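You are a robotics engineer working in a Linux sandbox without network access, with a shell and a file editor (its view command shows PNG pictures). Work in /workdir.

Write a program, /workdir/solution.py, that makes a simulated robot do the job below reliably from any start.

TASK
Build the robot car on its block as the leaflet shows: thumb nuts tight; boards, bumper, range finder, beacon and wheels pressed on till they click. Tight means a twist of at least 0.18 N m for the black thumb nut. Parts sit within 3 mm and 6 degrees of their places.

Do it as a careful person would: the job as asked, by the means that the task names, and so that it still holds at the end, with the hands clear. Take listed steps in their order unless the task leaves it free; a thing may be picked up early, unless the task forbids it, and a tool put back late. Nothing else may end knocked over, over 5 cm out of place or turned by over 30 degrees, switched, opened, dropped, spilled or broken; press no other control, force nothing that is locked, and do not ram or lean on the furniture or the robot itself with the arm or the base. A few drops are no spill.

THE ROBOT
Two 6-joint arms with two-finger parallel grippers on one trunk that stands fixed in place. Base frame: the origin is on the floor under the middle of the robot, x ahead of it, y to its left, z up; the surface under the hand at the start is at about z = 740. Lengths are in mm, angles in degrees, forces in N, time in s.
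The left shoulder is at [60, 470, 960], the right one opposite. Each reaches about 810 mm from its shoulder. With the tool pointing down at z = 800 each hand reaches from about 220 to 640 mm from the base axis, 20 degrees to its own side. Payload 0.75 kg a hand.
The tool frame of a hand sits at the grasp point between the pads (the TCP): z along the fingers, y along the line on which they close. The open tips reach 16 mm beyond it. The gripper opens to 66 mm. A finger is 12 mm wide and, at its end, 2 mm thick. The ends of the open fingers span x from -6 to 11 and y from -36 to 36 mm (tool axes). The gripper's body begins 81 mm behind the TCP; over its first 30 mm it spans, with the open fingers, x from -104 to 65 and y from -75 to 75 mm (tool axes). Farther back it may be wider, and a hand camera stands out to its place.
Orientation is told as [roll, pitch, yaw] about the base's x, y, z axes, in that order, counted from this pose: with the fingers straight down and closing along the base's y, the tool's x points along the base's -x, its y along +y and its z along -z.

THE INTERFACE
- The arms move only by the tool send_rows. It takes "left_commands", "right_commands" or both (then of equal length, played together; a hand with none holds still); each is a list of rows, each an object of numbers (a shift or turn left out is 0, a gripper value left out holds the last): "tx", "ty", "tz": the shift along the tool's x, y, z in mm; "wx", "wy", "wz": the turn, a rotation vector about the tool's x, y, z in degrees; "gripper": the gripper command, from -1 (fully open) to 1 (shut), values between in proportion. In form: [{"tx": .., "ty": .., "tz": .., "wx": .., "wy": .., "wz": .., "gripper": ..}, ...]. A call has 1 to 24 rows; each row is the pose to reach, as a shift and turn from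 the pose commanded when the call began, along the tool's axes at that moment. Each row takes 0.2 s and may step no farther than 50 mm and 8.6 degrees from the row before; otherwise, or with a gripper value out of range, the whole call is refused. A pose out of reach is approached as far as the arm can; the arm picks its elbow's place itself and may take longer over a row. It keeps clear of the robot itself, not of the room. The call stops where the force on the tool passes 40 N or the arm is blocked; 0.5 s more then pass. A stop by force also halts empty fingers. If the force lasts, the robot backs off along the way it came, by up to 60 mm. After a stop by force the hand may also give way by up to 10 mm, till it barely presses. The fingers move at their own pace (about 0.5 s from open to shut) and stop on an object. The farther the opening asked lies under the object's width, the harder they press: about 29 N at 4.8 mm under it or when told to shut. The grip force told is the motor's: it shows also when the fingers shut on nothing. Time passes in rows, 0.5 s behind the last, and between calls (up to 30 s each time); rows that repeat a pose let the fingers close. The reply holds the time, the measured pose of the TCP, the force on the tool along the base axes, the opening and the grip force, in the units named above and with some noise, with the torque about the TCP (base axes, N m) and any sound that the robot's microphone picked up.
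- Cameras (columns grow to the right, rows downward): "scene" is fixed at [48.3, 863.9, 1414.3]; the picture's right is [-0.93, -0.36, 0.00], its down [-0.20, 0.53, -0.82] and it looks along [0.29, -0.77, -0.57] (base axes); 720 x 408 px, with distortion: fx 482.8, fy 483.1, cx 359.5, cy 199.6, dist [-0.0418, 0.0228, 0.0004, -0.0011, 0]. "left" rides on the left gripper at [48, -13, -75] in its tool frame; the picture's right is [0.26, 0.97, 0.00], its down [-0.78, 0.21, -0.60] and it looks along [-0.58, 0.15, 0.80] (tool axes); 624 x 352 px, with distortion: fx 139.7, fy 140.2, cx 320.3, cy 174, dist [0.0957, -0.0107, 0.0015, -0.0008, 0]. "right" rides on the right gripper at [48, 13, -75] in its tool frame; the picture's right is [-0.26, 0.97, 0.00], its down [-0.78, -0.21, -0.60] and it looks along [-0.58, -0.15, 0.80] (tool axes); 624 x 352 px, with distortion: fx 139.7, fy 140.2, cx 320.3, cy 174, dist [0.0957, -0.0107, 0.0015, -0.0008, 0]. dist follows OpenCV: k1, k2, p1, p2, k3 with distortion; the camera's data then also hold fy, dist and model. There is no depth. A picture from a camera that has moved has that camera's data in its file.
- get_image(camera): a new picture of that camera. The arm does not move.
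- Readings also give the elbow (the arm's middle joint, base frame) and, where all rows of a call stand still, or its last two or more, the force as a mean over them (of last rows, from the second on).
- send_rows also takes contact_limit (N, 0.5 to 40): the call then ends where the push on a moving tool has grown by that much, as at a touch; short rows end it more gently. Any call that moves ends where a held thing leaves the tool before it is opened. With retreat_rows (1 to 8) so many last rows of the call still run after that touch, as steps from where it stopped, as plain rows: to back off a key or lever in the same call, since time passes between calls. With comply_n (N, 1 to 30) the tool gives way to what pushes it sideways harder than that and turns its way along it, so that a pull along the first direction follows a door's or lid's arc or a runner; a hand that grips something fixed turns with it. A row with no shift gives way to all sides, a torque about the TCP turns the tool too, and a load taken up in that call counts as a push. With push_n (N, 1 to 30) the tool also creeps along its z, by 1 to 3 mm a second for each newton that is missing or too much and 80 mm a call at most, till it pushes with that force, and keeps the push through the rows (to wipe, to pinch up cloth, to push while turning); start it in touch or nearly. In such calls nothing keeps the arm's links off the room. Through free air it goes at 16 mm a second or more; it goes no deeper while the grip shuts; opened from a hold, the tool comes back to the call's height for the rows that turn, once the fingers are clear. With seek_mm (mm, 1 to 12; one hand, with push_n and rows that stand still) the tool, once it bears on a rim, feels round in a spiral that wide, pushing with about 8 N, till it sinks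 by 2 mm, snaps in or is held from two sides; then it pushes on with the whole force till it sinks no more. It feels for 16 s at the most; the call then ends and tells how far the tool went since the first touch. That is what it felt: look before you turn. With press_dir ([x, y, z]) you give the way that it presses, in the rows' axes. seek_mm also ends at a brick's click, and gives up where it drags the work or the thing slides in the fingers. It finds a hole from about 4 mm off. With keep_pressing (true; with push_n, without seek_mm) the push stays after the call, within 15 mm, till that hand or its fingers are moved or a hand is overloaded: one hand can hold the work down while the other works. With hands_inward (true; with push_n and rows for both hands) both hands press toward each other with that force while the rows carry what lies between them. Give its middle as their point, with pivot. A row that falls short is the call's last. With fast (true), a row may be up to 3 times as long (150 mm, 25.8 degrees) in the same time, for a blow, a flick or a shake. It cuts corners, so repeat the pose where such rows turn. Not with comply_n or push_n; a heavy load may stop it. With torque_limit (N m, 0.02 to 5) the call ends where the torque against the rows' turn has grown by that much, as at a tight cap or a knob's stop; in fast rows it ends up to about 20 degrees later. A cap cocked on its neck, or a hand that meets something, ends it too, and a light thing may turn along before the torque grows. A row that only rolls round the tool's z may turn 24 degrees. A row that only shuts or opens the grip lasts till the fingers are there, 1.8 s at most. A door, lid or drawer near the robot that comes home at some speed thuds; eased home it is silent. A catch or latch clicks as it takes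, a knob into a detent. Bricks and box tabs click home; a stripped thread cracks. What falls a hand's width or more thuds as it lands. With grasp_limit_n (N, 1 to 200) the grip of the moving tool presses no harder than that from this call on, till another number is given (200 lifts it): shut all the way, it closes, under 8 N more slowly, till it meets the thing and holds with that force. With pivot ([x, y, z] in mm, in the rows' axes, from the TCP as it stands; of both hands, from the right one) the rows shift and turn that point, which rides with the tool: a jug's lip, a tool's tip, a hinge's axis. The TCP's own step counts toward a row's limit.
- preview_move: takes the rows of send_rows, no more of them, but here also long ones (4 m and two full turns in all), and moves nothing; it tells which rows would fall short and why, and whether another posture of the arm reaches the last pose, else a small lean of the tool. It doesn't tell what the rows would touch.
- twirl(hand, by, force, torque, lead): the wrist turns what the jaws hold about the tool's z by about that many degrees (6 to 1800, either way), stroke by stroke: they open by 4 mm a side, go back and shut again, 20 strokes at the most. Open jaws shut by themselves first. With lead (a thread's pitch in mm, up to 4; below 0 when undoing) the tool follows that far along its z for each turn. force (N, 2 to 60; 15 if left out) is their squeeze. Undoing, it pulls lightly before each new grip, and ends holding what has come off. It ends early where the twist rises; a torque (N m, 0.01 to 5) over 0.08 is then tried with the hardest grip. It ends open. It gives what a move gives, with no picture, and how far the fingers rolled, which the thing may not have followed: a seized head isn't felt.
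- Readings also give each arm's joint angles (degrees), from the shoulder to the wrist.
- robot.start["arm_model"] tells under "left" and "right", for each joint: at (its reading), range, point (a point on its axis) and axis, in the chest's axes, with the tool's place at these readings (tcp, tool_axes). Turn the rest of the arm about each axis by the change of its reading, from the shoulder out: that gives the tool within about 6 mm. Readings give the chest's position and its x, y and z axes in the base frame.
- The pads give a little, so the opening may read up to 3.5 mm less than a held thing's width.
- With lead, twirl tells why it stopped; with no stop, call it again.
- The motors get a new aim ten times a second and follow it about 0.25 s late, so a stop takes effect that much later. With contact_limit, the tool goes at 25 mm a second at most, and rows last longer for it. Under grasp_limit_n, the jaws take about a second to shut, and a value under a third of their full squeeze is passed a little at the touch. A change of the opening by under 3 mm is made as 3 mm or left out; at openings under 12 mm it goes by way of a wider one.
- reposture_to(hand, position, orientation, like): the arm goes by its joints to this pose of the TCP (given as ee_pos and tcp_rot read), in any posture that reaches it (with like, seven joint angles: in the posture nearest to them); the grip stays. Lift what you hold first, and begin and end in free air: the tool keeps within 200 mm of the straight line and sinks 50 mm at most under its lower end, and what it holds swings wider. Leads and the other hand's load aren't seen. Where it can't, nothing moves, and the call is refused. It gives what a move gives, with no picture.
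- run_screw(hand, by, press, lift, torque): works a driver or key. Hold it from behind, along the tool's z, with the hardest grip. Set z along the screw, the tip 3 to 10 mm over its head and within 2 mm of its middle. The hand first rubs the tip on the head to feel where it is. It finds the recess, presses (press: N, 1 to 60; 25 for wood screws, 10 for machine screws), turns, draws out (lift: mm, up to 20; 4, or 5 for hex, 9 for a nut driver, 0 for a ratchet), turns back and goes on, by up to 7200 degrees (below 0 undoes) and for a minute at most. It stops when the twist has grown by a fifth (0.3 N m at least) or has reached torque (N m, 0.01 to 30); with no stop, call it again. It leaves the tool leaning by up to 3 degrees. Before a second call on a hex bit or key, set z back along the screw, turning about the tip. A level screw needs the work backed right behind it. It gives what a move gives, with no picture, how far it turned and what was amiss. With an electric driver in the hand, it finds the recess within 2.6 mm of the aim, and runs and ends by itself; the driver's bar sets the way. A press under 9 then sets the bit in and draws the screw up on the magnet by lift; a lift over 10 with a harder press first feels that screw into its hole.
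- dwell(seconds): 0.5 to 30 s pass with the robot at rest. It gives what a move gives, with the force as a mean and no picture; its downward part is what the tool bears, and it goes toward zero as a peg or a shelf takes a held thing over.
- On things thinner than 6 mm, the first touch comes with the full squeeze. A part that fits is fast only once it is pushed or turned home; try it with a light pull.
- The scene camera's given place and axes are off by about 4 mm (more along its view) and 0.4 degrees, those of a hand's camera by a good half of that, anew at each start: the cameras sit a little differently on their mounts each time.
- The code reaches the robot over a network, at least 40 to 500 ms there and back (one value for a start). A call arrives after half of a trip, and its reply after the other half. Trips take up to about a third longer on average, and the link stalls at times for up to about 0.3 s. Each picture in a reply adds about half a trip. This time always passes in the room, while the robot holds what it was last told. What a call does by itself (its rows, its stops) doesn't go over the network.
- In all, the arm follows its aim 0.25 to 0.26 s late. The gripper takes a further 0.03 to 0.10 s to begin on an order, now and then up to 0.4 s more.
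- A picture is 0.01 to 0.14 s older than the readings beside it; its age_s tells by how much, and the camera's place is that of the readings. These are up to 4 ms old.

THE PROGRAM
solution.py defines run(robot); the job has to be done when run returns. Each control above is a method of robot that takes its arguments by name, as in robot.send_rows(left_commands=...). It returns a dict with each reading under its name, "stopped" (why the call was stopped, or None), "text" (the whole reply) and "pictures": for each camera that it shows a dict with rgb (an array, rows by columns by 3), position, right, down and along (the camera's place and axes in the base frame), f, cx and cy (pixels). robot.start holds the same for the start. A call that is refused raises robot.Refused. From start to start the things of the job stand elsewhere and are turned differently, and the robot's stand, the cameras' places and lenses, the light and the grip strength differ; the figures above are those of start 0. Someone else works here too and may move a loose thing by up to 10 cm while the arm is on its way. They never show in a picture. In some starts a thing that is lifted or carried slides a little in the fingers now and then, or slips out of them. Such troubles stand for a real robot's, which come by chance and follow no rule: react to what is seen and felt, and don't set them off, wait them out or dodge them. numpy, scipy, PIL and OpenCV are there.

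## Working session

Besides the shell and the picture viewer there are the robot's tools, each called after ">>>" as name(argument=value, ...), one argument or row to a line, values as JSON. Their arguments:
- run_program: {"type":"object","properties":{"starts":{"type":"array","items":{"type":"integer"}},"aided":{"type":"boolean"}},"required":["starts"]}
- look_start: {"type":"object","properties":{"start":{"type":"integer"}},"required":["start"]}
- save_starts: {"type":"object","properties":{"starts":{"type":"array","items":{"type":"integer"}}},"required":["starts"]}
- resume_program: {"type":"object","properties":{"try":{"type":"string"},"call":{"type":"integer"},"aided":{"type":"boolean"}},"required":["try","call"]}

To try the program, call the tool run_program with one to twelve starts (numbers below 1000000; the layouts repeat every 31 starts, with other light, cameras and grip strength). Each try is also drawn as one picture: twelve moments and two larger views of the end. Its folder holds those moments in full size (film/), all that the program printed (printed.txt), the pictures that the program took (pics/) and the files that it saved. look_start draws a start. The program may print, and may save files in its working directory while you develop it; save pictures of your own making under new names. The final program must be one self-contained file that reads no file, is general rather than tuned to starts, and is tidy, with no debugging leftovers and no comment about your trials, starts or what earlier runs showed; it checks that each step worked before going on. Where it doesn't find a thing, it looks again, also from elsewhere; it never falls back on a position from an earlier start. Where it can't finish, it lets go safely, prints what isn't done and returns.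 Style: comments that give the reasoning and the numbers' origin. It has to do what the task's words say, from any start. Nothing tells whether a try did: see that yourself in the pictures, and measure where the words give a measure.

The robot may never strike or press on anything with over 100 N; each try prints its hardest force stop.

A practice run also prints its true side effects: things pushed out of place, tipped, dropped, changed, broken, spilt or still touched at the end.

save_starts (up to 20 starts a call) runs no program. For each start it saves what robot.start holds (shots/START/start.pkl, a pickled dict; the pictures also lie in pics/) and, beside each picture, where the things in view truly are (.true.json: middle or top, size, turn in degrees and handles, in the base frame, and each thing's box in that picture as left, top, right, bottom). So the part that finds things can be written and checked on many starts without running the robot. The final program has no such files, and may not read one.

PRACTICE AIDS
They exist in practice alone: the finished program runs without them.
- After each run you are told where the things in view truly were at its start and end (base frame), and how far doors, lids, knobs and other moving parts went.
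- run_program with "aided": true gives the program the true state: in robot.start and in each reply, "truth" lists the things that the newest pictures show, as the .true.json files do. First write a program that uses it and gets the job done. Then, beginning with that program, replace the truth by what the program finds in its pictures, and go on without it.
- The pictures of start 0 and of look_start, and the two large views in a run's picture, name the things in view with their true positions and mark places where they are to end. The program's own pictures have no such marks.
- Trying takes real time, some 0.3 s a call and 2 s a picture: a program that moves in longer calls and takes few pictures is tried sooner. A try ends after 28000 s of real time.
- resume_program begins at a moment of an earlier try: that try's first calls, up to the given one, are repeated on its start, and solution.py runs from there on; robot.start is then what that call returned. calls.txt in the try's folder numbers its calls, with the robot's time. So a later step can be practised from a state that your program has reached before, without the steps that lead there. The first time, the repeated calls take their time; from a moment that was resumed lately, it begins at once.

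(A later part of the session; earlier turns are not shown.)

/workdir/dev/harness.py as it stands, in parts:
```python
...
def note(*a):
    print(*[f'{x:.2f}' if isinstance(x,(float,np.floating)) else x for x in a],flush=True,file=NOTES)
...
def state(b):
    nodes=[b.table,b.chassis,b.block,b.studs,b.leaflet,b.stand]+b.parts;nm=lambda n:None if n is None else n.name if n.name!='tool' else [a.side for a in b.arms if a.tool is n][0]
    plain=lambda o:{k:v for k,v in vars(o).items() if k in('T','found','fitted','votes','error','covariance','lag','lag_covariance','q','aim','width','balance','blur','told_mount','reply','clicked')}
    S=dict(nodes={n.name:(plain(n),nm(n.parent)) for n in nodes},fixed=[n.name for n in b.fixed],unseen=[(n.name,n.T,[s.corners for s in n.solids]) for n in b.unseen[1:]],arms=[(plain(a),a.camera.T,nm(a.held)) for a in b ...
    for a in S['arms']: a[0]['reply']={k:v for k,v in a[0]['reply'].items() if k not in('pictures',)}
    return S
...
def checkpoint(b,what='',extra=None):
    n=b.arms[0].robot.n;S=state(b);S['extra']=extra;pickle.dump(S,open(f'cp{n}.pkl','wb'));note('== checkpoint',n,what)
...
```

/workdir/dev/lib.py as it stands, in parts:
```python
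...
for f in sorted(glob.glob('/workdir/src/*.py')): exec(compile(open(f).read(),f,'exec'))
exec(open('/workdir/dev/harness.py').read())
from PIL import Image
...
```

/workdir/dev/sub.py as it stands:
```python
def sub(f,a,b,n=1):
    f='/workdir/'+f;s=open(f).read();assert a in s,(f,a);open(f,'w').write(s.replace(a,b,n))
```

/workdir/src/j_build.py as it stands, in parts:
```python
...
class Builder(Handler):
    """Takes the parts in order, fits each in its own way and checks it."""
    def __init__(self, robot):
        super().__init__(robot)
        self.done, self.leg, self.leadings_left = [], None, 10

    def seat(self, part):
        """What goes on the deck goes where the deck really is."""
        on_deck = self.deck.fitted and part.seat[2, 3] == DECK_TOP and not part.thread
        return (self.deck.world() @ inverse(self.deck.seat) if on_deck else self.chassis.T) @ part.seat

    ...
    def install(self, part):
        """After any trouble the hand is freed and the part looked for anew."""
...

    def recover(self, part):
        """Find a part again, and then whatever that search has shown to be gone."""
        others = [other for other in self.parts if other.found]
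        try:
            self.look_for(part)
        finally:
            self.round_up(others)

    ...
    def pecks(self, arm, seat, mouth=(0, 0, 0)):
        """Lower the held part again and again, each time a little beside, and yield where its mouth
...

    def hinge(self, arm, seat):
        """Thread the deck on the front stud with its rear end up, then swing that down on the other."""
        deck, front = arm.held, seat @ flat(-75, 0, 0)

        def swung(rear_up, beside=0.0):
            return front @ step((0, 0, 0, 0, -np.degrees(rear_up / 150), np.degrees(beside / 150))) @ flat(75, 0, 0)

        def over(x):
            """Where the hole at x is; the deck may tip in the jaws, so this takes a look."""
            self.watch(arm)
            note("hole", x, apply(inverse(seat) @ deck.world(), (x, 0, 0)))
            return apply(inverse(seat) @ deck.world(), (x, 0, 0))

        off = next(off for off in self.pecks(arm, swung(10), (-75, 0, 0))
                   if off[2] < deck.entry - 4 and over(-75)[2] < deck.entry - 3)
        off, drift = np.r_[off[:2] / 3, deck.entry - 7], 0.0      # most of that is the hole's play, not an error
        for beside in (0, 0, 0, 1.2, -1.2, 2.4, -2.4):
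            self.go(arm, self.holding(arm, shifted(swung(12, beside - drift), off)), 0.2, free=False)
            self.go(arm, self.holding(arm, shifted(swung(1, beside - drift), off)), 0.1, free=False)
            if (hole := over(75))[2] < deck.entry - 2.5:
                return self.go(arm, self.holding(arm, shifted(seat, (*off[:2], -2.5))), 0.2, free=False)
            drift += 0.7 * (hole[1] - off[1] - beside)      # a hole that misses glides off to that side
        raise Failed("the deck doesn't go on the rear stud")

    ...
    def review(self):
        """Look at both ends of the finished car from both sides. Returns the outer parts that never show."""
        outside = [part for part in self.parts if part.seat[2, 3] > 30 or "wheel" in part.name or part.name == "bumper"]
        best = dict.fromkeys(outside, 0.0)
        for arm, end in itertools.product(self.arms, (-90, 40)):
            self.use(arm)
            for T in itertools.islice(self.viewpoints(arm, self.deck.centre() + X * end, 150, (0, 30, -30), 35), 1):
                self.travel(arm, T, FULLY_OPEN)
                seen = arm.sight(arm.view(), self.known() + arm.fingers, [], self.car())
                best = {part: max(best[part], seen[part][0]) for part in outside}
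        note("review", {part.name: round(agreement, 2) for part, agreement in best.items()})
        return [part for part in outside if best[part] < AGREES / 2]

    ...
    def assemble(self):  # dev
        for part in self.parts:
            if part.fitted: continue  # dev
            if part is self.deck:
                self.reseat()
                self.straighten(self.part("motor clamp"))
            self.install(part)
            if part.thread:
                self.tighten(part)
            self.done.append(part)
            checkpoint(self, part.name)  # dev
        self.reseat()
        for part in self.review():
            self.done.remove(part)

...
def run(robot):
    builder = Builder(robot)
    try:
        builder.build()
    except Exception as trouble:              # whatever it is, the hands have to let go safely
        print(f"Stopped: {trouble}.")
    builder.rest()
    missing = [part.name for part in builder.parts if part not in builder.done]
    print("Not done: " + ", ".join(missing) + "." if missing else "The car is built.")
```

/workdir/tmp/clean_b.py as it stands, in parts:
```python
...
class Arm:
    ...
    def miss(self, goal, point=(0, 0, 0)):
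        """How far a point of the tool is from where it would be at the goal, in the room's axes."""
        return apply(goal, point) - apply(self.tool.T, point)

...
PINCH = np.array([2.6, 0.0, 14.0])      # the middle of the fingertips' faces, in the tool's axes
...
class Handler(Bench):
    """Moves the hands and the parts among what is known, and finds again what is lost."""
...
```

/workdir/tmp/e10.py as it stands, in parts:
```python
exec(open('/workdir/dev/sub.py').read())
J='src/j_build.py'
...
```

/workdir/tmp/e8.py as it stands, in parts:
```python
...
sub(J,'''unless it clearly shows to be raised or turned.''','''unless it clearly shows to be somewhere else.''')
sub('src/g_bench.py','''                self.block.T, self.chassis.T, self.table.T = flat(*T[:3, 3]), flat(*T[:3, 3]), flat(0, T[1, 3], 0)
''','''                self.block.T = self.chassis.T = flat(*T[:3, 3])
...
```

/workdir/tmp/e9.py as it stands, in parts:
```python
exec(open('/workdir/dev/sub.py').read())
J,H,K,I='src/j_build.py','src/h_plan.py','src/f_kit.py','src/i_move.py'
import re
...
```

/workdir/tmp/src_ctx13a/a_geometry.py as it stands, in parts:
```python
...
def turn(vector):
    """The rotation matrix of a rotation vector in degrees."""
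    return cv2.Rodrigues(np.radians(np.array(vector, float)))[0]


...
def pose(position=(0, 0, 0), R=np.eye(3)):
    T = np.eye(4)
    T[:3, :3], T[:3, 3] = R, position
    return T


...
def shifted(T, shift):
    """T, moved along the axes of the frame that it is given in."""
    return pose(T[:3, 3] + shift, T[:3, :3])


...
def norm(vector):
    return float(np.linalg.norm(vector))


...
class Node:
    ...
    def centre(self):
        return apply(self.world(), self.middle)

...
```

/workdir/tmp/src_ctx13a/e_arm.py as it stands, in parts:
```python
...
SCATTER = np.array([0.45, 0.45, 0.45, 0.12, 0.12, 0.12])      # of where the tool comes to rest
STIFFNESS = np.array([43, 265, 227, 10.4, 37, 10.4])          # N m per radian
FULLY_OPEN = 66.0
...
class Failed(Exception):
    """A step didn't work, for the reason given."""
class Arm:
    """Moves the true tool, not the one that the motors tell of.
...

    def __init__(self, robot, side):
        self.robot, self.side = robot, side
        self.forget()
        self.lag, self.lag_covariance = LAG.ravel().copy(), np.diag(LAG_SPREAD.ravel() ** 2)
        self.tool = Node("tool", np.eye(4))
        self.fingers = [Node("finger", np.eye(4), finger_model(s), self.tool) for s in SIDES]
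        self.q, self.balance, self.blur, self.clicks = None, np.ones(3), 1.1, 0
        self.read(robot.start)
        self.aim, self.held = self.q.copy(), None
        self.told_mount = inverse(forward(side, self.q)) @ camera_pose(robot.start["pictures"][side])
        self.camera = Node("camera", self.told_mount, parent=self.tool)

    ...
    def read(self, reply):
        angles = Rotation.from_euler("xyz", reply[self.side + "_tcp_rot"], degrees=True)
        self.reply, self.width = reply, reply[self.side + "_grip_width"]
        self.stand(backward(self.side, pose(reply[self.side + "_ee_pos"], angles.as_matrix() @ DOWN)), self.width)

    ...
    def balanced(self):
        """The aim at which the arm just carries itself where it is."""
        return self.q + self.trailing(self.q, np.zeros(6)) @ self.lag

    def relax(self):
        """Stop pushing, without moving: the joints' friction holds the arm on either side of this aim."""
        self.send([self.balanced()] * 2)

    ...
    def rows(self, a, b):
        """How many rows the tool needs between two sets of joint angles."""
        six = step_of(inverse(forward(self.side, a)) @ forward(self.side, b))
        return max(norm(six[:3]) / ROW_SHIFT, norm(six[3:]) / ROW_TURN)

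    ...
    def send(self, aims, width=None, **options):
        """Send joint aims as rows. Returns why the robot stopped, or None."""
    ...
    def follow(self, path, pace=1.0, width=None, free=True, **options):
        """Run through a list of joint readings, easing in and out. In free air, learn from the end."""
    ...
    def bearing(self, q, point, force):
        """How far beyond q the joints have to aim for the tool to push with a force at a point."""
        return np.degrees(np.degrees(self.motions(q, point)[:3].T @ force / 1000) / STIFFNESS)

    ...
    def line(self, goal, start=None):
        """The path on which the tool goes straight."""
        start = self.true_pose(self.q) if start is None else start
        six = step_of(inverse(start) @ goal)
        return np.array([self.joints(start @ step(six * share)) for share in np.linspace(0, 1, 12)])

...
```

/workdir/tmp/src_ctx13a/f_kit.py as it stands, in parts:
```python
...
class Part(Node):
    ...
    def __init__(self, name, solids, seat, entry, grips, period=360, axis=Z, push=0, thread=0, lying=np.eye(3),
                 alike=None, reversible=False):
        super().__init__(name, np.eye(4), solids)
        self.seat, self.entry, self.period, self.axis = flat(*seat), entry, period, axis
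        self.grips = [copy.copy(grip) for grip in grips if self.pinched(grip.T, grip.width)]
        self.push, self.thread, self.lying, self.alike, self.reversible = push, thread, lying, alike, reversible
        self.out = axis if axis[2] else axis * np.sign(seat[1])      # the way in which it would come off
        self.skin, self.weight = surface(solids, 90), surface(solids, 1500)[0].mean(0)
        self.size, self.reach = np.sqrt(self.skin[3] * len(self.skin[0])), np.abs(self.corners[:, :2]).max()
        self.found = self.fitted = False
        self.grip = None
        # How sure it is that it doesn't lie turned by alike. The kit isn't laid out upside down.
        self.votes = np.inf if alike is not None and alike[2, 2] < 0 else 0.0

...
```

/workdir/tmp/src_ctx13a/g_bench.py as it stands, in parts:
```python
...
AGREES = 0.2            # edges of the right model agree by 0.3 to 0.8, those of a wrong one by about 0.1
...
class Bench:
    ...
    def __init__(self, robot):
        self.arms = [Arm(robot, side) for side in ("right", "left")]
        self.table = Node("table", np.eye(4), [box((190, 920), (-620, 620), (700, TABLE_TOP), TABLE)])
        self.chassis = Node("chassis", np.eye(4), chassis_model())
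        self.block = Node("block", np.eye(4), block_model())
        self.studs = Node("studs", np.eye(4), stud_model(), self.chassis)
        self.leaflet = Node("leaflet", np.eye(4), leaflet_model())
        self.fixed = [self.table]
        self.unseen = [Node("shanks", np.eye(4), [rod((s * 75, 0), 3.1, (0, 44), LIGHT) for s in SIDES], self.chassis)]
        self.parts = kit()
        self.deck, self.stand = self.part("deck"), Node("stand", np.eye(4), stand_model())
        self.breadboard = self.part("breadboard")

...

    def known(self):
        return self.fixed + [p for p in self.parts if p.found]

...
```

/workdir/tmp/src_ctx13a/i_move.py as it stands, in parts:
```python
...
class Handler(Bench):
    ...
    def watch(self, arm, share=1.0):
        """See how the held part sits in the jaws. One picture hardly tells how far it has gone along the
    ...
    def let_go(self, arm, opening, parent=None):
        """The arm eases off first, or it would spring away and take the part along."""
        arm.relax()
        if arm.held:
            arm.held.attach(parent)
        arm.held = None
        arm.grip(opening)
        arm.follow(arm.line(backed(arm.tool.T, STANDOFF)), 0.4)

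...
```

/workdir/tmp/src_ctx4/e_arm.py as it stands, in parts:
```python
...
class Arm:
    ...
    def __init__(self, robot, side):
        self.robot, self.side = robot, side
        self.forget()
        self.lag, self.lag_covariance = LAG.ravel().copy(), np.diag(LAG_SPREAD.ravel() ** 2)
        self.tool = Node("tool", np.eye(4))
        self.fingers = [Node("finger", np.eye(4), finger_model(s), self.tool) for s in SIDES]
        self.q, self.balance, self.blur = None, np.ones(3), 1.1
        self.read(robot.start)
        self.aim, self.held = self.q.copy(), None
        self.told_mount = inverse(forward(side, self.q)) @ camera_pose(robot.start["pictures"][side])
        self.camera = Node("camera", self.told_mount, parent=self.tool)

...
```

View /workdir/tmp/a.png

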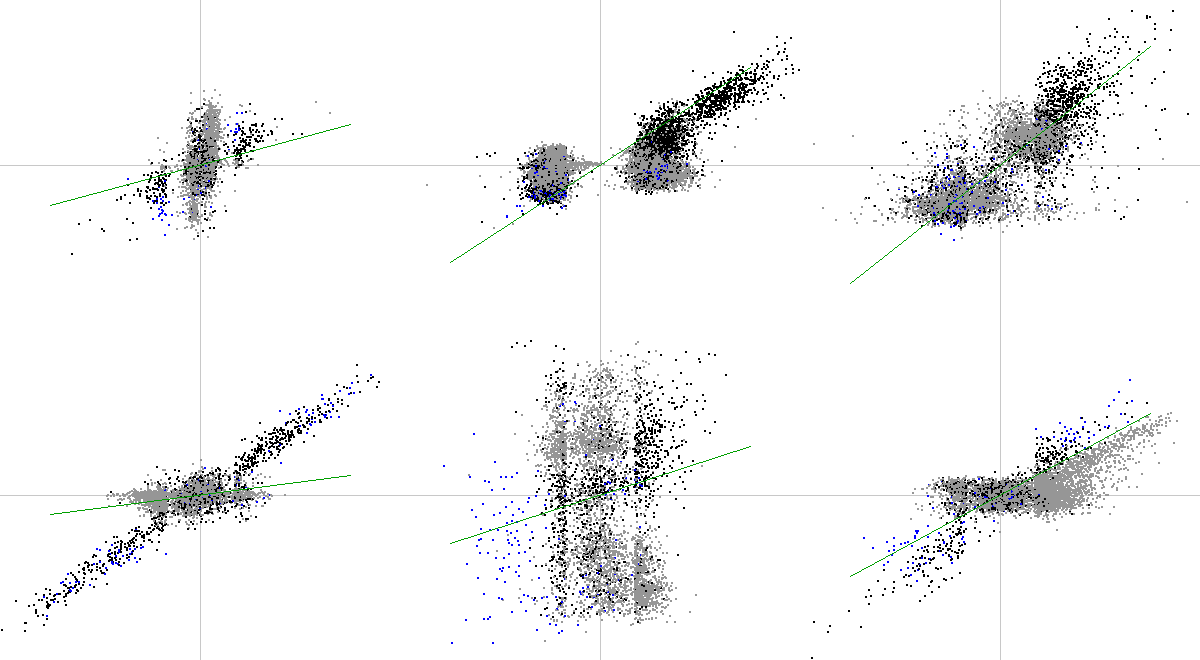

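```bash
cd /workdir && cp -r src tmp/src_ctx14a; awk '/checkpoint.*rear nut/{f=1} /checkpoint.*controller/{f=0} f' runs/069_start67/notes.txt | grep -v examine | cut -c1-150 | head -90; grep -n "clicks\|relax\|bearing" src/*.py | cut -c1-150; cat dev/sub.py
```

```text
== checkpoint 616 rear nut
leg controller board right 11.07 True lean [48, 48] [  0. -20.   6.] slant 0 
there? controller board 0.46 else 0.46 0.23 0.12
  #620 see 0.44/191 block 0.38 tool [-0.1 0.1 -0.2 -0.0 -0.0 0.0] part [0.1 0.7 -0.1 -0.0 0.0 -0.3]
  #622 see 0.41/216 block 0.37 tool [0.1 0.2 0.1 -0.0 0.0 -0.0] part [0.2 0.3 0.0 -0.0 0.0 -0.2]
gripping controller board [-2.86  1.39 -0.93]
width 58.80 60.60
  #632 see 0.36/224 block 0.44 tool [0.0 -0.0 -0.1 0.0 0.0 -0.0] part [0.1 0.2 0.3 -1.3 0.0 -0.1]
  #634 see 0.37/274 deck 0.37 tool [-0.9 0.4 -0.9 -0.2 0.0 -0.2] part [0.0 -0.0 0.1 0.0 0.0 -0.0]
  #636 see 0.38/270 deck 0.41 tool [0.3 0.0 -0.0 0.0 0.1 -0.0] part [0.0 -0.0 0.0 -0.1 -0.0 0.0]
peck [0 0 0] [1.56 0.84 1.82]
press 9 0 None [9.4, 11.5, 13.1]
press 13 0 None [-7.0, 2.9, 20.1]
press 17 0 stopped in row 6 (right hand): the force on the tool passed  [19.1, 13.0, -3.8]
  #642 see 0.35/290 deck 0.39 tool [-0.6 -0.5 0.4 0.1 0.1 0.0] part [-0.1 -0.4 0.9 2.5 -0.2 0.2]
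peck [0 0 0] [ 0.55 -0.45  1.13]
peck [1.02 0.59 0.  ] [0.69 0.56 1.18]
  #651 see 0.33/307 deck 0.43 tool [-0.5 0.1 -0.0 0.1 0.1 0.0] part [-0.0 -0.0 0.1 0.3 -0.1 0.0]
peck [-1.02 -0.59  0.  ] [ 0.03 -0.74  1.24]
press 9 0 None [13.2, 14.3, 13.0]
press 13 0 None [-4.3, 3.9, 20.5]
press 17 0 stopped in row 5 (right hand): the force on the tool passed  [21.6, 14.8, -2.7]
  #657 see 0.34/308 deck 0.39 tool [-0.3 -0.0 -0.2 0.0 0.1 -0.0] part [-0.2 -0.2 1.8 3.2 -0.1 0.1]
peck [0.   1.18 0.  ] [2.1  2.01 0.57]
peck [-0.   -1.18  0.  ] [0.62 0.19 1.05]
  #666 see 0.35/318 deck 0.42 tool [-0.6 0.0 -0.2 0.0 0.1 -0.0] part [-0.0 0.1 0.7 1.1 -0.0 0.0]
peck [-1.02  0.59  0.  ] [0.61 0.95 1.84]
peck [ 1.02 -0.59  0.  ] [1.14 1.03 0.57]
press 9 0 None [15.2, 15.5, 14.9]
press 13 0 None [-1.8, 5.5, 18.9]
press 17 0 None [-2.1, 6.5, 26.3]
press 21 0 stopped in row 3 (right hand): the force on the tool passed  [13.5, 10.9, -0.6]
  #676 see 0.35/324 deck 0.44 tool [-0.4 -0.0 -0.2 -0.0 0.0 -0.0] part [0.1 -0.5 0.9 2.4 0.2 -0.2]
peck [0 0 1] [1.09 0.35 1.57]
  #682 see 0.35/346 deck 0.43 tool [-0.4 0.3 0.1 -0.0 0.1 -0.0] part [-0.0 0.0 0.8 1.4 -0.0 0.0]
peck [ 0  0 -1] [0.59 0.21 1.32]
peck [ 2.06  0.6  -1.  ] [2.22 1.52 0.65]
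peck [-1.8   1.16  0.  ] [-0.38  2.35  5.59]
press 9 0 None [-6.8, -1.8, 15.2]
press 13 0 None [-14.4, -5.4, 19.7]
press 17 0 None [-7.0, 0.5, 25.1]
press 21 0 None [-12.0, -0.9, 16.2]
TROUBLE the controller board doesn't click
short by [ 0.47  0.28 -4.13]
SLID controller board 0.15 [0.25 0.19] [-1.67  0.22 -1.54 -0.16 -8.26  1.23] 59.30
  #697 see 0.27/376 block 0.33 tool [0.1 0.0 0.0 -0.0 0.0 0.0] part [0.1 0.1 0.0 -0.0 0.6 -0.4]
  #702 see 0.31/260 block 0.32 tool [-0.1 0.2 -0.1 -0.0 0.0 -0.0] part [3.1 -2.8 -0.1 -0.0 0.0 0.9]
chassis? [0.42 0.42 0.42] [ 0.71 -0.19 -0.1   0.36 -0.17 -0.16] 
lies controller board True 1.33 [ 317. -241.  750.] [-0.  0.  1.] -0.76
leg controller board right 12.22 False lean [0, 0] [0. 0. 6.] slant 0 
there? controller board 0.59 else 0.59 0.02 0.01
  #720 see 0.55/402 cell  0.25 tool [0.0 0.1 -0.0 -0.1 0.0 0.0] part [-0.2 -0.0 -0.1 0.0 0.0 -0.0]
  #722 see 0.51/504 drive 0.12 tool [-0.0 -0.0 0.0 0.0 -0.0 0.0] part [0.0 -0.0 0.1 0.0 0.0 -0.1]
gripping controller board [-0.36 -0.64 -0.25]
width 58.80 60.60
  #730 see 0.45/564 drive 0.13 tool [0.0 -0.1 0.0 -0.0 0.0 0.0] part [-0.2 -0.2 0.6 -0.4 0.3 -0.3]
  #732 see 0.42/566 block 0.24 tool [-0.1 -0.1 -0.0 -0.0 0.0 0.0] part [-0.1 -0.1 0.2 0.5 0.2 -0.1]
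  #737 see 0.51/407 block 0.32 tool [-0.2 0.0 0.1 -0.1 0.0 -0.1] part [0.4 0.7 -0.1 0.0 0.0 0.3]
leg controller board left 8.08 True lean [24, 24] [ 0. 20.  6.] slant 0 
there? controller board 0.59 else 0.58 0.04 0.02
  #740 see 0.53/329 block 0.38 tool [0.2 0.4 0.8 0.1 -0.2 -0.1] part [0.3 -0.0 -0.4 -0.0 -0.0 0.0]
  #742 see 0.57/405 block 0.61 tool [-0.1 -0.0 -0.1 0.0 -0.1 -0.0] part [-0.2 -0.2 -0.3 0.0 0.0 0.1]
gripping controller board [-0.43  0.53  0.14]
width 58.80 60.60
short by [ 0.48 -1.32  5.17]
  #746 see 0.52/446 block 0.61 tool [0.1 0.2 0.1 0.0 -0.0 -0.0] part [-0.1 -1.7 0.5 0.8 -0.1 -0.3]
  #748 see 0.47/491 deck 0.51 tool [1.2 -0.9 -0.9 -0.0 0.0 0.2] part [-0.0 -0.0 0.0 -0.0 0.0 -0.0]
  #750 see 0.48/491 deck 0.50 tool [0.1 -0.3 0.0 -0.0 -0.0 -0.0] part [0.1 -0.1 -0.0 -0.1 -0.0 0.0]
peck [0 0 0] [ 3.24 -3.33  5.47]
peck [0 0 0] [ 5.77 -4.38 13.83]
peck [1.02 0.59 0.  ] [ 4.22 -2.64  8.38]
  #760 see 0.48/496 deck 0.51 tool [0.7 -0.6 -0.7 -0.0 0.1 0.1] part [0.0 -0.0 -0.0 0.0 0.0 0.0]
peck [-1.02 -0.59  0.  ] [ 1.44 -4.72  4.74]
press 9 0 None [5.2, -5.4, 14.6]
press 13 0 None [-1.5, -2.2, 18.5]
press 17 0 None [-13.9, 5.4, 20.0]
press 21 0 None [6.3, -9.1, 28.6]
  #767 see 0.47/480 deck 0.48 tool [-0.1 -0.5 -0.3 -0.0 -0.0 -0.0] part [0.3 0.1 2.2 -5.5 0.2 0.7]
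peck [0.   1.18 0.  ] [ 2.84 -3.54  8.04]
peck [-0.   -1.18  0.  ] [ 1.45 -6.78  4.09]
  #776 see 0.48/497 deck 0.53 tool [0.5 -0.7 -0.7 -0.0 0.0 0.1] part [-0.0 -0.1 0.2 -0.4 0.0 -0.0]
peck [-1.02  0.59  0.  ] [ 3.76 -5.91 20.81]
peck [ 1.02 -0.59  0.  ] [ 3.15 -5.59  7.88]
press 9 0 None [2.9, -3.2, 11.8]
press 13 0 None [-11.4, 4.4, 13.1]
press 17 0 None [-1.5, -2.8, 19.0]
press 21 0 None [17.2, -18.2, 25.9]
SLID controller board 0.40 [0.48 0.48] [-0.22 -0.09 -1.29 -1.93 -4.95  0.39] 58.80
  #786 see 0.48/529 deck 0.48 tool [0.1 -0.7 -0.4 -0.0 -0.0 -0.0] part [0.0 -0.0 -0.0 -0.0 -0.0 0.0]
TROUBLE the left arm was stopped (out of reach)
src/e_arm.py:100:        self.q, self.balance, self.blur, self.clicks = None, np.ones(3), 1.1, 0
src/e_arm.py:134:        self.clicks += any(line.startswith("heard") and "snap" in line for line in reply["text"].splitlines())
src/e_arm.py:181:    def relax(self):
src/e_arm.py:276:    def bearing(self, q, point, force):
src/h_plan.py:101:    aside = part.out * (1, 1, 0) * RELEASE * seated              # a wheel clicks before it is quite home
src/i_move.py:390:        arm.relax()
src/j_build.py:212:        part, clicks, rim, presses = arm.held, arm.clicks, arm.held.entry + 0.3, 0
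src/j_build.py:215:                if arm.clicks == clicks and (off[2] < rim - 1.3 or count % 4 == 3):
src/j_build.py:220:                    if arm.clicks == clicks:      # the push may have turned it in the jaws
src/j_build.py:222:                if arm.clicks > clicks:
src/j_build.py:225:            if arm.clicks == clicks:              # what has clicked must never be pulled at
src/j_build.py:229:        """Push ever harder till something clicks, then ease off."""
src/j_build.py:230:        start, goal, clicks = arm.q.copy(), arm.q.copy(), arm.clicks
src/j_build.py:232:            last, goal = goal, start + arm.bearing(start, point, way * force)
src/j_build.py:234:            note("press", force, arm.clicks - clicks, stopped and stopped[:60], arm.reply[arm.side + "_contact_force"])
src/j_build.py:237:            if arm.clicks > clicks:
src/j_build.py:239:        arm.relax()
def sub(f,a,b,n=1):
    f='/workdir/'+f;s=open(f).read();assert a in s,(f,a);open(f,'w').write(s.replace(a,b,n))
```

```bash
cd /workdir && cat > tmp/e1.py <<'E'
exec(open('/workdir/dev/sub.py').read())
sub('src/e_arm.py','STIFFNESS = np.array([43, 265, 227, 10.4, 37, 10.4])          # N m per radian',
 'STIFFNESS = np.array([70, 265, 227, 66, 66, 14])              # N m per radian, from the torques read in a push')
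sub('src/e_arm.py','''    def __init__(self, robot, side):
        self.robot, self.side = robot, side
''','''    def __init__(self, robot, side, hear):
        self.robot, self.side, self.hear = robot, side, hear
''')
sub('src/e_arm.py','self.q, self.balance, self.blur, self.clicks = None, np.ones(3), 1.1, 0','self.q, self.balance, self.blur = None, np.ones(3), 1.1')
sub('src/e_arm.py','''        self.clicks += any(line.startswith("heard") and "snap" in line for line in reply["text"].splitlines())
''','''        for line in reply["text"].splitlines():
            if line.startswith("heard"):
                self.hear(self, line)
''')
sub('src/e_arm.py','''    def relax(self):
        """Stop pushing, without moving: the joints' friction holds the arm on either side of this aim."""
        self.send([self.balanced()] * 2)
''','''    def relax(self, kept=0.0):
        """Stop pushing but for what is kept, without moving: the joints' friction holds the arm on either side
        of this aim. Near its full reach it would jerk if the aim jumped there."""
        goal = self.balanced() + kept
        self.send([*np.linspace(self.aim, goal, 2 + int(4 * self.rows(self.aim, goal)))[1:], goal])
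''')
sub('src/g_bench.py','Arm(robot, side) for side','Arm(robot, side, self.hear) for side')
sub('src/g_bench.py','''    def known(self):
''','''    def hear(self, arm, sounds):
        """A snap is a catch that takes, and a pop one that lets go again: that of the part nearest to the hand."""
        for sound in re.findall("snap|pop", sounds):
            parts = [part for part in self.parts if part.push and part.clicked == (sound == "pop")]
            if part := min(parts, key=lambda p: norm(p.centre() - arm.tool.T[:3, 3]) * (p is not arm.held), default=None):
                part.clicked = sound == "snap"
                note("POP", part.name) if sound == "pop" else None

    def known(self):
''')
sub('src/f_kit.py','self.found = self.fitted = False','self.found = self.fitted = self.clicked = False')
sub('src/i_move.py','''        """The arm eases off first, or it would spring away and take the part along."""
        arm.relax()
''','''        """The arm eases off first, or it would spring away and take the part along."""
        if not (arm.held and arm.held.clicked):      # after a click it has done so
            arm.relax()
''')
s=open('/workdir/src/j_build.py').read()
a=s.index('        part, clicks, rim, presses = arm.held');b=s.index('    def hinge(')
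s=s[:a]+'''        part, rim, presses = arm.held, arm.held.entry + 0.3, 0
        try:
            for count, off in enumerate(self.pecks(arm, seat)):
                if not part.clicked and (off[2] < rim - 1.3 or count % 4 == 3):
                    self.press(arm, part)
                    rim, presses = min(rim, off[2] + 0.6), presses + 1
                    if presses == 4:              # a new grip is more promising than a fifth push
                        raise Failed(f"the {part.name} doesn't click")
                    if not part.clicked:          # the push may have turned it in the jaws
                        self.watch(arm)
                if part.clicked:
                    return
        except Failed:
            if not part.clicked:                  # what has clicked must never be pulled at
                raise

    def press(self, arm, part):
        """Push ever harder till the part clicks, then ease off. A catch holds less than the arm's friction,
        so 4 N stay on it till the jaws open."""
        start, goal = arm.q.copy(), arm.q.copy()
        newton = arm.bearing(start, part.centre(), -part.out)
        for force in range(9, part.push + 1, 4):
            last, goal = goal, start + force * newton
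            stopped = arm.follow([last, goal], 0.3, free=False)
            note("press", force, int(part.clicked), stopped and stopped[:60], arm.reply[arm.side + "_contact_force"], arm.reply[arm.side + "_wrist_torque"], (arm.q - start).round(1))
            if stopped:                       # the robot has eased off by itself
                return
            if part.clicked:
                break
        arm.relax(4 * newton * part.clicked)

'''+s[b:]
open('/workdir/src/j_build.py','w').write(s)
sub('src/j_build.py','''            self.done.append(part)
            checkpoint(self, part.name)  # dev
''','''            self.done.append(part)
            self.refit()
            checkpoint(self, part.name)  # dev
''')
sub('src/j_build.py','''    def recover(self, part):
''','''    def refit(self):
        """Fit anew what has popped out of its catch."""
        for _ in range(4):
            for part in [part for part in self.done if part.push and not part.clicked][:1]:
                print(f"Trouble: the {part.name} has come loose.")
                self.done.remove(part)
                part.fitted = part.found = False
                self.install(part)
                self.done.append(part)

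    def recover(self, part):
''')
sub('src/j_build.py','''    missing = [part.name for part in builder.parts if part not in builder.done]
''','''    missing = [part.name for part in builder.parts if part not in builder.done or (part.push and not part.clicked)]
''')
sub('src/j_build.py','''if part.seat[2, 3] > 30 or "wheel" in part.name or part.name == "bumper"]''','''if part.seat[2, 3] > 30 or "wheel" in part.name]''')
sub('src/j_build.py','if best[part] < AGREES / 2]','if best[part] < 1.5 * AGREES]')
sub('dev/harness.py',"'reply','clicked')","'reply','clicked')")
E
python tmp/e1.py; head -30 src/a_geometry.py; grep -n "class Node" -A25 src/a_geometry.py | grep -n "__bool__\|__len__"
```

```text
"""Builds the robot car on its block, in the leaflet's order.

The hand cameras find everything: models of the kit are drawn as a camera should see them and moved till
their edges lie on those of the picture. The same fits tell where the hand truly is, which its motors don't.
For each part a planner chooses the hand and the grip, and sets the part down for a new grip where one won't
do. The part is looked at on the table, in the jaws and in its seat; one that is lost is searched for again.
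"""

import contextlib
import copy
import functools
import itertools

import cv2
import numpy as np
from scipy.linalg import block_diag
from scipy.spatial import ConvexHull
from scipy.spatial.transform import Rotation

# ----------------------------------------------------------------------------------------------
# Poses: 4 x 4 matrices, mm and degrees.
# ----------------------------------------------------------------------------------------------

X, Y, Z = np.eye(3)


def turn(vector):
    """The rotation matrix of a rotation vector in degrees."""
    return cv2.Rodrigues(np.radians(np.array(vector, float)))[0]
```

```bash
cd /workdir && cat > tmp/e2.py <<'E'
exec(open('/workdir/dev/sub.py').read())
sub('src/a_geometry.py','import itertools\n','import itertools\nimport re\n')
sub('src/j_build.py','''        for _ in range(4):
            for part in [part for part in self.done if part.push and not part.clicked][:1]:
                print(f"Trouble: the {part.name} has come loose.")
                self.done.remove(part)
                part.fitted = part.found = False
                self.install(part)
                self.done.append(part)
''','''        for part in self.done * 3:
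            if part.push and not part.clicked:
                print(f"Trouble: the {part.name} has come loose.")
                part.fitted = part.found = False
                self.install(part)
''')
sub('src/j_build.py','"""Fit anew what has popped out of its catch."""','"""Fit anew what has popped out of its catch, up to three times."""')
E
python tmp/e2.py; cat > tmp/inj3.py <<'E'
START_NO=int(os.getcwd().split('start')[-1]) if 'runs' in os.getcwd() else -1
_let_go=Handler.let_go;PRIED=[]
def let_go(b,arm,opening,parent=None):
    p=arm.held
    if p and p.clicked and p.name=='controller board' and START_NO in (63,64) and not PRIED:
        PRIED.append(1);T=arm.tool.T
        for ang in (4,8,12):
            arm.follow(arm.line(shifted(T@pose(PINCH)@pose(R=turn(Y*ang*(1 if START_NO==63 else -1)))@pose(-PINCH),Z*ang)),0.2,free=False)
            note('PRY',ang,p.clicked,arm.miss(T))
            if not p.clicked: break
        arm.follow(arm.line(shifted(T,Z*1.5)),0.2,free=False);note('PRY back',p.clicked)
    _let_go(b,arm,opening,parent)
Handler.let_go=let_go
_click=Builder.click_in
def click_in(b,arm,seat):
    global PECKS
    if 'wheel' in arm.held.name and START_NO in (48,49) and arm.held.name not in PRIED:
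        PRIED.append(arm.held.name);keep=PECKS
        PECKS=[(x,y,0) for y in (0,0.8,-0.8) for x in (0,0.8,-0.8,1.6,-1.6)]
        try:
            for off in b.pecks(arm,seat):
                if arm.held.clicked: break
        except Failed as e: note('MAP END',e)
        PECKS=keep
        if arm.held.clicked: return
    _click(b,arm,seat)
Builder.click_in=click_in
E
cat tmp/inj3.py tmp/full.py > tmp/inj3f.py; python dev/final.py; python dev/build.py tmp/inj3f.py
```

```text
2664 lines
long 1439 122 if part := min(parts, key=lambda p: norm(p.centre() - arm.to
undefined set()
2826 lines
```

>>> run_program(
  starts=[65,67,63,64,48,49],
)

```text
start 65: the program ran to its end; ended at 2226 s after 909 calls; force stops 0; side effects: none; picture: runs/070_start65/film.png
truly, at the start (base frame, mm): drive motor middle [505.0, 70.0, 751.0], turned -155.0 degrees; drive motor middle [557.0, -218.0, 751.0], turned 9.0 degrees; motor clamp middle [380.0, 217.0, 749.0], turned 165.0 degrees; cell pack middle [481.0, 251.0, 755.0], turned 69.0 degrees; short spacer middle [560.0, -130.0, 746.0], turned -157.0 degrees; long spacer middle [503.0, 173.0, 760.0], turned -116.0 degrees; car deck middle [546.0, -458.0, 771.0], turned -66.0 degrees; purple battery middle [508.0, 345.0, 763.0], turned 5.0 degrees; kit wheel middle [658.0, 139.0, 773.0], turned 77.0 degrees; kit wheel middle [603.0, -292.0, 773.0], turned 123.0 degrees; driver board middle [596.0, 214.0, 755.0], turned -36.0 degrees; bumper middle [651.0, 312.0, 750.0], turned 18.0 degrees; black thumb nut middle [605.0, 36.0, 747.0], turned -139.0 degrees; black thumb nut middle [291.0, -42.0, 747.0], turned 111.0 degrees; kit breadboard middle [313.0, -138.0, 745.0], turned 83.0 degrees;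 controller board middle [458.0, -274.0, 750.0], turned -117.0 degrees
truly, at the end (base frame, mm): drive motor middle [570.0, -5.0, 795.0], turned 16.0 degrees; drive motor middle [570.0, -94.0, 795.0], turned 172.0 degrees; motor clamp middle [587.0, -49.0, 809.0], turned 91.0 degrees; car deck middle [513.0, -49.0, 834.0], turned -90.0 degrees; purple battery middle [614.0, -49.0, 850.0], turned -90.0 degrees; kit wheel middle [591.0, 20.0, 795.0], turned -180.0 degrees; kit wheel middle [592.0, -119.0, 795.0], turned 0.0 degrees; bumper middle [409.0, -49.0, 794.0], turned -90.0 degrees; black thumb nut middle [438.0, -49.0, 835.0], turned 109.0 degrees; black thumb nut middle [588.0, -49.0, 834.0], turned -107.0 degrees; kit breadboard middle [477.0, -49.0, 832.0], turned -90.0 degrees; controller board middle [540.0, -50.0, 837.0], turned -90.0 degrees; range finder middle [409.0, -50.0, 842.0], turned -91.0 degrees; beacon middle [438.0, -80.0, 844.0], turned -83.0 degrees; car chassis middle [513.0, -49.0, 802.0], turned -90.0 degrees; deck rest middle [541.0, -460.0, 750.0], turned -66.0 degrees
Trouble: the driver board fell out of the jaws.
The front nut took a twist of 0.39 N m.
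The rear nut took a twist of 0.35 N m.
The car is built.

start 67: the program ran to its end; ended at 2007 s after 869 calls; force stops 0; side effects: none; picture: runs/070_start67/film.png
truly, at the start (base frame, mm): drive motor middle [632.0, 171.0, 751.0], turned -161.0 degrees; drive motor middle [590.0, -53.0, 751.0], turned 5.0 degrees; motor clamp middle [348.0, 182.0, 749.0], turned -117.0 degrees; cell pack middle [430.0, 158.0, 755.0], turned -17.0 degrees; short spacer middle [562.0, 486.0, 746.0], turned -13.0 degrees; long spacer middle [455.0, 287.0, 760.0], turned -10.0 degrees; car deck middle [526.0, -312.0, 771.0], turned -90.0 degrees; purple battery middle [257.0, 290.0, 763.0], turned 4.0 degrees; kit wheel middle [621.0, 249.0, 773.0], turned 86.0 degrees; kit wheel middle [544.0, -186.0, 773.0], turned 114.0 degrees; driver board middle [483.0, 345.0, 755.0], turned -162.0 degrees; bumper middle [318.0, 435.0, 750.0], turned -152.0 degrees; black thumb nut middle [419.0, -183.0, 747.0], turned 155.0 degrees; black thumb nut middle [467.0, -32.0, 747.0], turned 123.0 degrees; kit breadboard middle [283.0, -128.0, 745.0], turned 151.0 degrees; controller board middle [313.0, -240.0, 750.0], turned -44.0 degrees
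truly, at the end (base frame, mm): drive motor middle [570.0, 95.0, 795.0], turned 15.0 degrees; drive motor middle [570.0, 6.0, 795.0], turned 167.0 degrees; motor clamp middle [587.0, 51.0, 809.0], turned -90.0 degrees; cell pack middle [517.0, 50.0, 799.0], turned -90.0 degrees; car deck middle [512.0, 51.0, 834.0], turned -90.0 degrees; purple battery middle [614.0, 51.0, 850.0], turned -90.0 degrees; kit wheel middle [592.0, 120.0, 795.0], turned -180.0 degrees; kit wheel middle [592.0, -19.0, 795.0], turned 0.0 degrees; driver board middle [472.0, 51.0, 799.0], turned -90.0 degrees; bumper middle [409.0, 51.0, 794.0], turned -90.0 degrees; black thumb nut middle [588.0, 50.0, 834.0], turned 98.0 degrees; black thumb nut middle [438.0, 51.0, 835.0], turned 46.0 degrees; kit breadboard middle [477.0, 51.0, 832.0], turned -91.0 degrees; controller board middle [540.0, 50.0, 837.0], turned -90.0 degrees; range finder middle [409.0, 51.0, 842.0], turned -90.0 degrees; beacon middle [438.0, 21.0, 844.0], turned 134.0 degrees
The front nut took a twist of 0.40 N m.
The rear nut took a twist of 0.37 N m.
The car is built.

start 63: the program ran to its end; ended at 2100 s after 892 calls; force stops 1, the hardest at 40 N; side effects: none; picture: runs/070_start63/film.png
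truly, at the start (base frame, mm): drive motor middle [597.0, 78.0, 751.0], turned 173.0 degrees; drive motor middle [595.0, -166.0, 751.0], turned -10.0 degrees; motor clamp middle [421.0, 56.0, 749.0], turned -70.0 degrees; cell pack middle [320.0, 140.0, 755.0], turned 15.0 degrees; short spacer middle [264.0, 2.0, 746.0], turned 125.0 degrees; long spacer middle [532.0, -205.0, 760.0], turned 170.0 degrees; car deck middle [465.0, -426.0, 771.0], turned -91.0 degrees; purple battery middle [361.0, 229.0, 763.0], turned -107.0 degrees; kit wheel middle [592.0, 182.0, 773.0], turned 107.0 degrees; kit wheel middle [595.0, -281.0, 773.0], turned 76.0 degrees; driver board middle [504.0, 198.0, 755.0], turned 19.0 degrees; bumper middle [358.0, -141.0, 751.0], turned -128.0 degrees; black thumb nut middle [521.0, 74.0, 747.0], turned 122.0 degrees; black thumb nut middle [684.0, -313.0, 747.0], turned -119.0 degrees; kit breadboard middle [243.0, -217.0, 745.0], turned 14.0 degrees; controller board middle [503.0, -288.0, 750.0], turned -98.0 degrees
truly, at the end (base frame, mm): drive motor middle [570.0, -5.0, 795.0], turned 17.0 degrees; drive motor middle [571.0, -95.0, 795.0], turned 173.0 degrees; motor clamp middle [587.0, -49.0, 809.0], turned -89.0 degrees; cell pack middle [517.0, -50.0, 799.0], turned 90.0 degrees; long spacer middle [438.0, -50.0, 804.0], turned 146.0 degrees; car deck middle [512.0, -50.0, 834.0], turned -90.0 degrees; purple battery middle [614.0, -49.0, 850.0], turned 90.0 degrees; kit wheel middle [591.0, 20.0, 795.0], turned -180.0 degrees; kit wheel middle [592.0, -119.0, 795.0], turned 1.0 degrees; driver board middle [471.0, -50.0, 799.0], turned -90.0 degrees; bumper middle [408.0, -50.0, 794.0], turned -89.0 degrees; black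 thumb nut middle [438.0, -50.0, 835.0], turned 40.0 degrees; black thumb nut middle [588.0, -50.0, 834.0], turned 83.0 degrees; kit breadboard middle [477.0, -50.0, 832.0], turned -90.0 degrees; controller board middle [540.0, -50.0, 837.0], turned -89.0 degrees; range finder middle [409.0, -50.0, 842.0], turned -90.0 degrees
Trouble: the left motor isn't where it was.
The front nut took a twist of 0.34 N m.
The rear nut took a twist of 0.35 N m.
The car is built.

start 64: the program ran to its end; ended at 2049 s after 933 calls; force stops 0; side effects: none; picture: runs/070_start64/film.png
truly, at the start (base frame, mm): drive motor middle [552.0, 239.0, 751.0], turned -161.0 degrees; drive motor middle [504.0, -138.0, 751.0], turned -9.0 degrees; motor clamp middle [423.0, 495.0, 749.0], turned -68.0 degrees; cell pack middle [470.0, 284.0, 755.0], turned 76.0 degrees; short spacer middle [423.0, -44.0, 746.0], turned -148.0 degrees; long spacer middle [336.0, -78.0, 760.0], turned 138.0 degrees; car deck middle [464.0, -319.0, 771.0], turned -87.0 degrees; purple battery middle [506.0, 408.0, 763.0], turned -33.0 degrees; kit wheel middle [697.0, 245.0, 773.0], turned 67.0 degrees; kit wheel middle [596.0, -137.0, 773.0], turned 88.0 degrees; driver board middle [532.0, 489.0, 755.0], turned -14.0 degrees; bumper middle [579.0, 343.0, 750.0], turned -127.0 degrees; black thumb nut middle [539.0, 138.0, 747.0], turned 4.0 degrees; black thumb nut middle [473.0, -42.0, 747.0], turned -145.0 degrees; kit breadboard middle [570.0, -201.0, 745.0], turned -178.0 degrees; controller board middle [412.0, -128.0, 750.0], turned -83.0 degrees
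truly, at the end (base frame, mm): drive motor middle [570.0, 95.0, 795.0], turned 13.0 degrees; drive motor middle [570.0, 5.0, 795.0], turned 169.0 degrees; motor clamp middle [587.0, 50.0, 809.0], turned -90.0 degrees; cell pack middle [518.0, 50.0, 799.0], turned 90.0 degrees; long spacer middle [438.0, 49.0, 804.0], turned 177.0 degrees; car deck middle [512.0, 50.0, 834.0], turned -89.0 degrees; purple battery middle [614.0, 51.0, 850.0], turned -89.0 degrees; kit wheel middle [591.0, 120.0, 795.0], turned 1.0 degrees; kit wheel middle [592.0, -19.0, 795.0], turned 1.0 degrees; driver board middle [471.0, 50.0, 799.0], turned -90.0 degrees; bumper middle [408.0, 50.0, 794.0], turned -90.0 degrees; black thumb nut middle [438.0, 50.0, 835.0], turned -14.0 degrees; black thumb nut middle [588.0, 50.0, 834.0], turned 37.0 degrees; kit breadboard middle [477.0, 50.0, 832.0], turned -89.0 degrees; controller board middle [540.0, 49.0, 837.0], turned -90.0 degrees; range finder middle [409.0, 49.0, 842.0], turned -89.0 degrees
Trouble: the driver board doesn't click.
The front nut took a twist of 0.43 N m.
The rear nut took a twist of 0.34 N m.
The car is built.

start 48: the program ran to its end; ended at 3704 s after 1344 calls; force stops 0; side effects: none; picture: runs/070_start48/film.png
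truly, at the start (base frame, mm): drive motor middle [625.0, 155.0, 751.0], turned -165.0 degrees; drive motor middle [597.0, -102.0, 751.0], turned 24.0 degrees; motor clamp middle [354.0, 425.0, 749.0], turned 132.0 degrees; cell pack middle [307.0, 35.0, 755.0], turned 85.0 degrees; short spacer middle [671.0, 409.0, 746.0], turned -167.0 degrees; long spacer middle [404.0, 272.0, 760.0], turned -167.0 degrees; car deck middle [437.0, -296.0, 771.0], turned -85.0 degrees; purple battery middle [462.0, 213.0, 763.0], turned 151.0 degrees; kit wheel middle [505.0, 286.0, 773.0], turned 89.0 degrees; kit wheel middle [605.0, -195.0, 773.0], turned 101.0 degrees; driver board middle [574.0, 355.0, 755.0], turned -144.0 degrees; bumper middle [437.0, 522.0, 750.0], turned 88.0 degrees; black thumb nut middle [415.0, -118.0, 747.0], turned 40.0 degrees; black thumb nut middle [343.0, 149.0, 747.0], turned 146.0 degrees; kit breadboard middle [696.0, -267.0, 745.0], turned -117.0 degrees; controller board middle [502.0, -156.0, 750.0], turned 170.0 degrees
truly, at the end (base frame, mm): drive motor middle [570.0, 95.0, 795.0], turned 15.0 degrees; drive motor middle [570.0, 6.0, 795.0], turned 170.0 degrees; motor clamp middle [587.0, 51.0, 809.0], turned 90.0 degrees; cell pack middle [518.0, 50.0, 799.0], turned 90.0 degrees; car deck middle [512.0, 50.0, 834.0], turned -90.0 degrees; purple battery middle [614.0, 51.0, 850.0], turned -90.0 degrees; kit wheel middle [592.0, 120.0, 795.0], turned -180.0 degrees; kit wheel middle [592.0, -19.0, 795.0], turned -180.0 degrees; driver board middle [472.0, 50.0, 799.0], turned -90.0 degrees; bumper middle [409.0, 50.0, 794.0], turned -90.0 degrees; black thumb nut middle [588.0, 50.0, 834.0], turned -64.0 degrees; black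 thumb nut middle [438.0, 50.0, 835.0], turned -176.0 degrees; kit breadboard middle [477.0, 50.0, 832.0], turned -90.0 degrees; controller board middle [540.0, 50.0, 837.0], turned -90.0 degrees; range finder middle [408.0, 50.0, 842.0], turned -90.0 degrees; beacon middle [438.0, 20.0, 844.0], turned -168.0 degrees
Trouble: the right motor isn't where it was.
The front nut took a twist of 0.30 N m.
The rear nut took a twist of 0.30 N m.
Trouble: the breadboard fell out of the jaws.
Trouble: the jaws didn't get the battery.
Trouble: the right wheel isn't where it was.
Trouble: the right wheel can't be found.
Trouble: the jaws didn't get the right wheel.
The car is built.

start 49: the program ran to its end; ended at 2226 s after 1083 calls; force stops 0; side effects: none; picture: runs/070_start49/film.png
truly, at the start (base frame, mm): drive motor middle [601.0, 137.0, 751.0], turned 178.0 degrees; drive motor middle [583.0, -167.0, 751.0], turned 5.0 degrees; motor clamp middle [282.0, 32.0, 749.0], turned 130.0 degrees; cell pack middle [223.0, 135.0, 755.0], turned -173.0 degrees; short spacer middle [644.0, 358.0, 746.0], turned -135.0 degrees; long spacer middle [554.0, 256.0, 760.0], turned 43.0 degrees; car deck middle [566.0, -389.0, 771.0], turned -103.0 degrees; purple battery middle [470.0, 382.0, 763.0], turned -64.0 degrees; kit wheel middle [516.0, 201.0, 773.0], turned 57.0 degrees; kit wheel middle [560.0, -257.0, 773.0], turned 59.0 degrees; driver board middle [417.0, 199.0, 755.0], turned 53.0 degrees; bumper middle [296.0, 259.0, 750.0], turned 116.0 degrees; black thumb nut middle [424.0, -101.0, 747.0], turned 151.0 degrees; black thumb nut middle [500.0, 135.0, 747.0], turned 69.0 degrees; kit breadboard middle [672.0, -253.0, 745.0],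 turned -34.0 degrees; controller board middle [364.0, -336.0, 750.0], turned 38.0 degrees
truly, at the end (base frame, mm): drive motor middle [570.0, 45.0, 795.0], turned -7.0 degrees; drive motor middle [570.0, -45.0, 795.0], turned 168.0 degrees; motor clamp middle [587.0, 1.0, 809.0], turned -92.0 degrees; cell pack middle [518.0, 0.0, 799.0], turned -90.0 degrees; car deck middle [512.0, 1.0, 834.0], turned -90.0 degrees; purple battery middle [614.0, 1.0, 850.0], turned -90.0 degrees; kit wheel middle [592.0, 70.0, 795.0], turned -180.0 degrees; kit wheel middle [592.0, -69.0, 795.0], turned 0.0 degrees; driver board middle [472.0, 1.0, 799.0], turned -90.0 degrees; bumper middle [409.0, 1.0, 794.0], turned -90.0 degrees; black thumb nut middle [588.0, 0.0, 834.0], turned -69.0 degrees; black thumb nut middle [438.0, 1.0, 835.0], turned -5.0 degrees; kit breadboard middle [477.0, 0.0, 832.0], turned -90.0 degrees; controller board middle [540.0, 0.0, 837.0], turned -90.0 degrees; range finder middle [408.0, 0.0, 842.0], turned -90.0 degrees; beacon middle [438.0, -30.0, 844.0], turned -84.0 degrees
The front nut took a twist of 0.34 N m.
The rear nut took a twist of 0.29 N m.
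The car is built.
```

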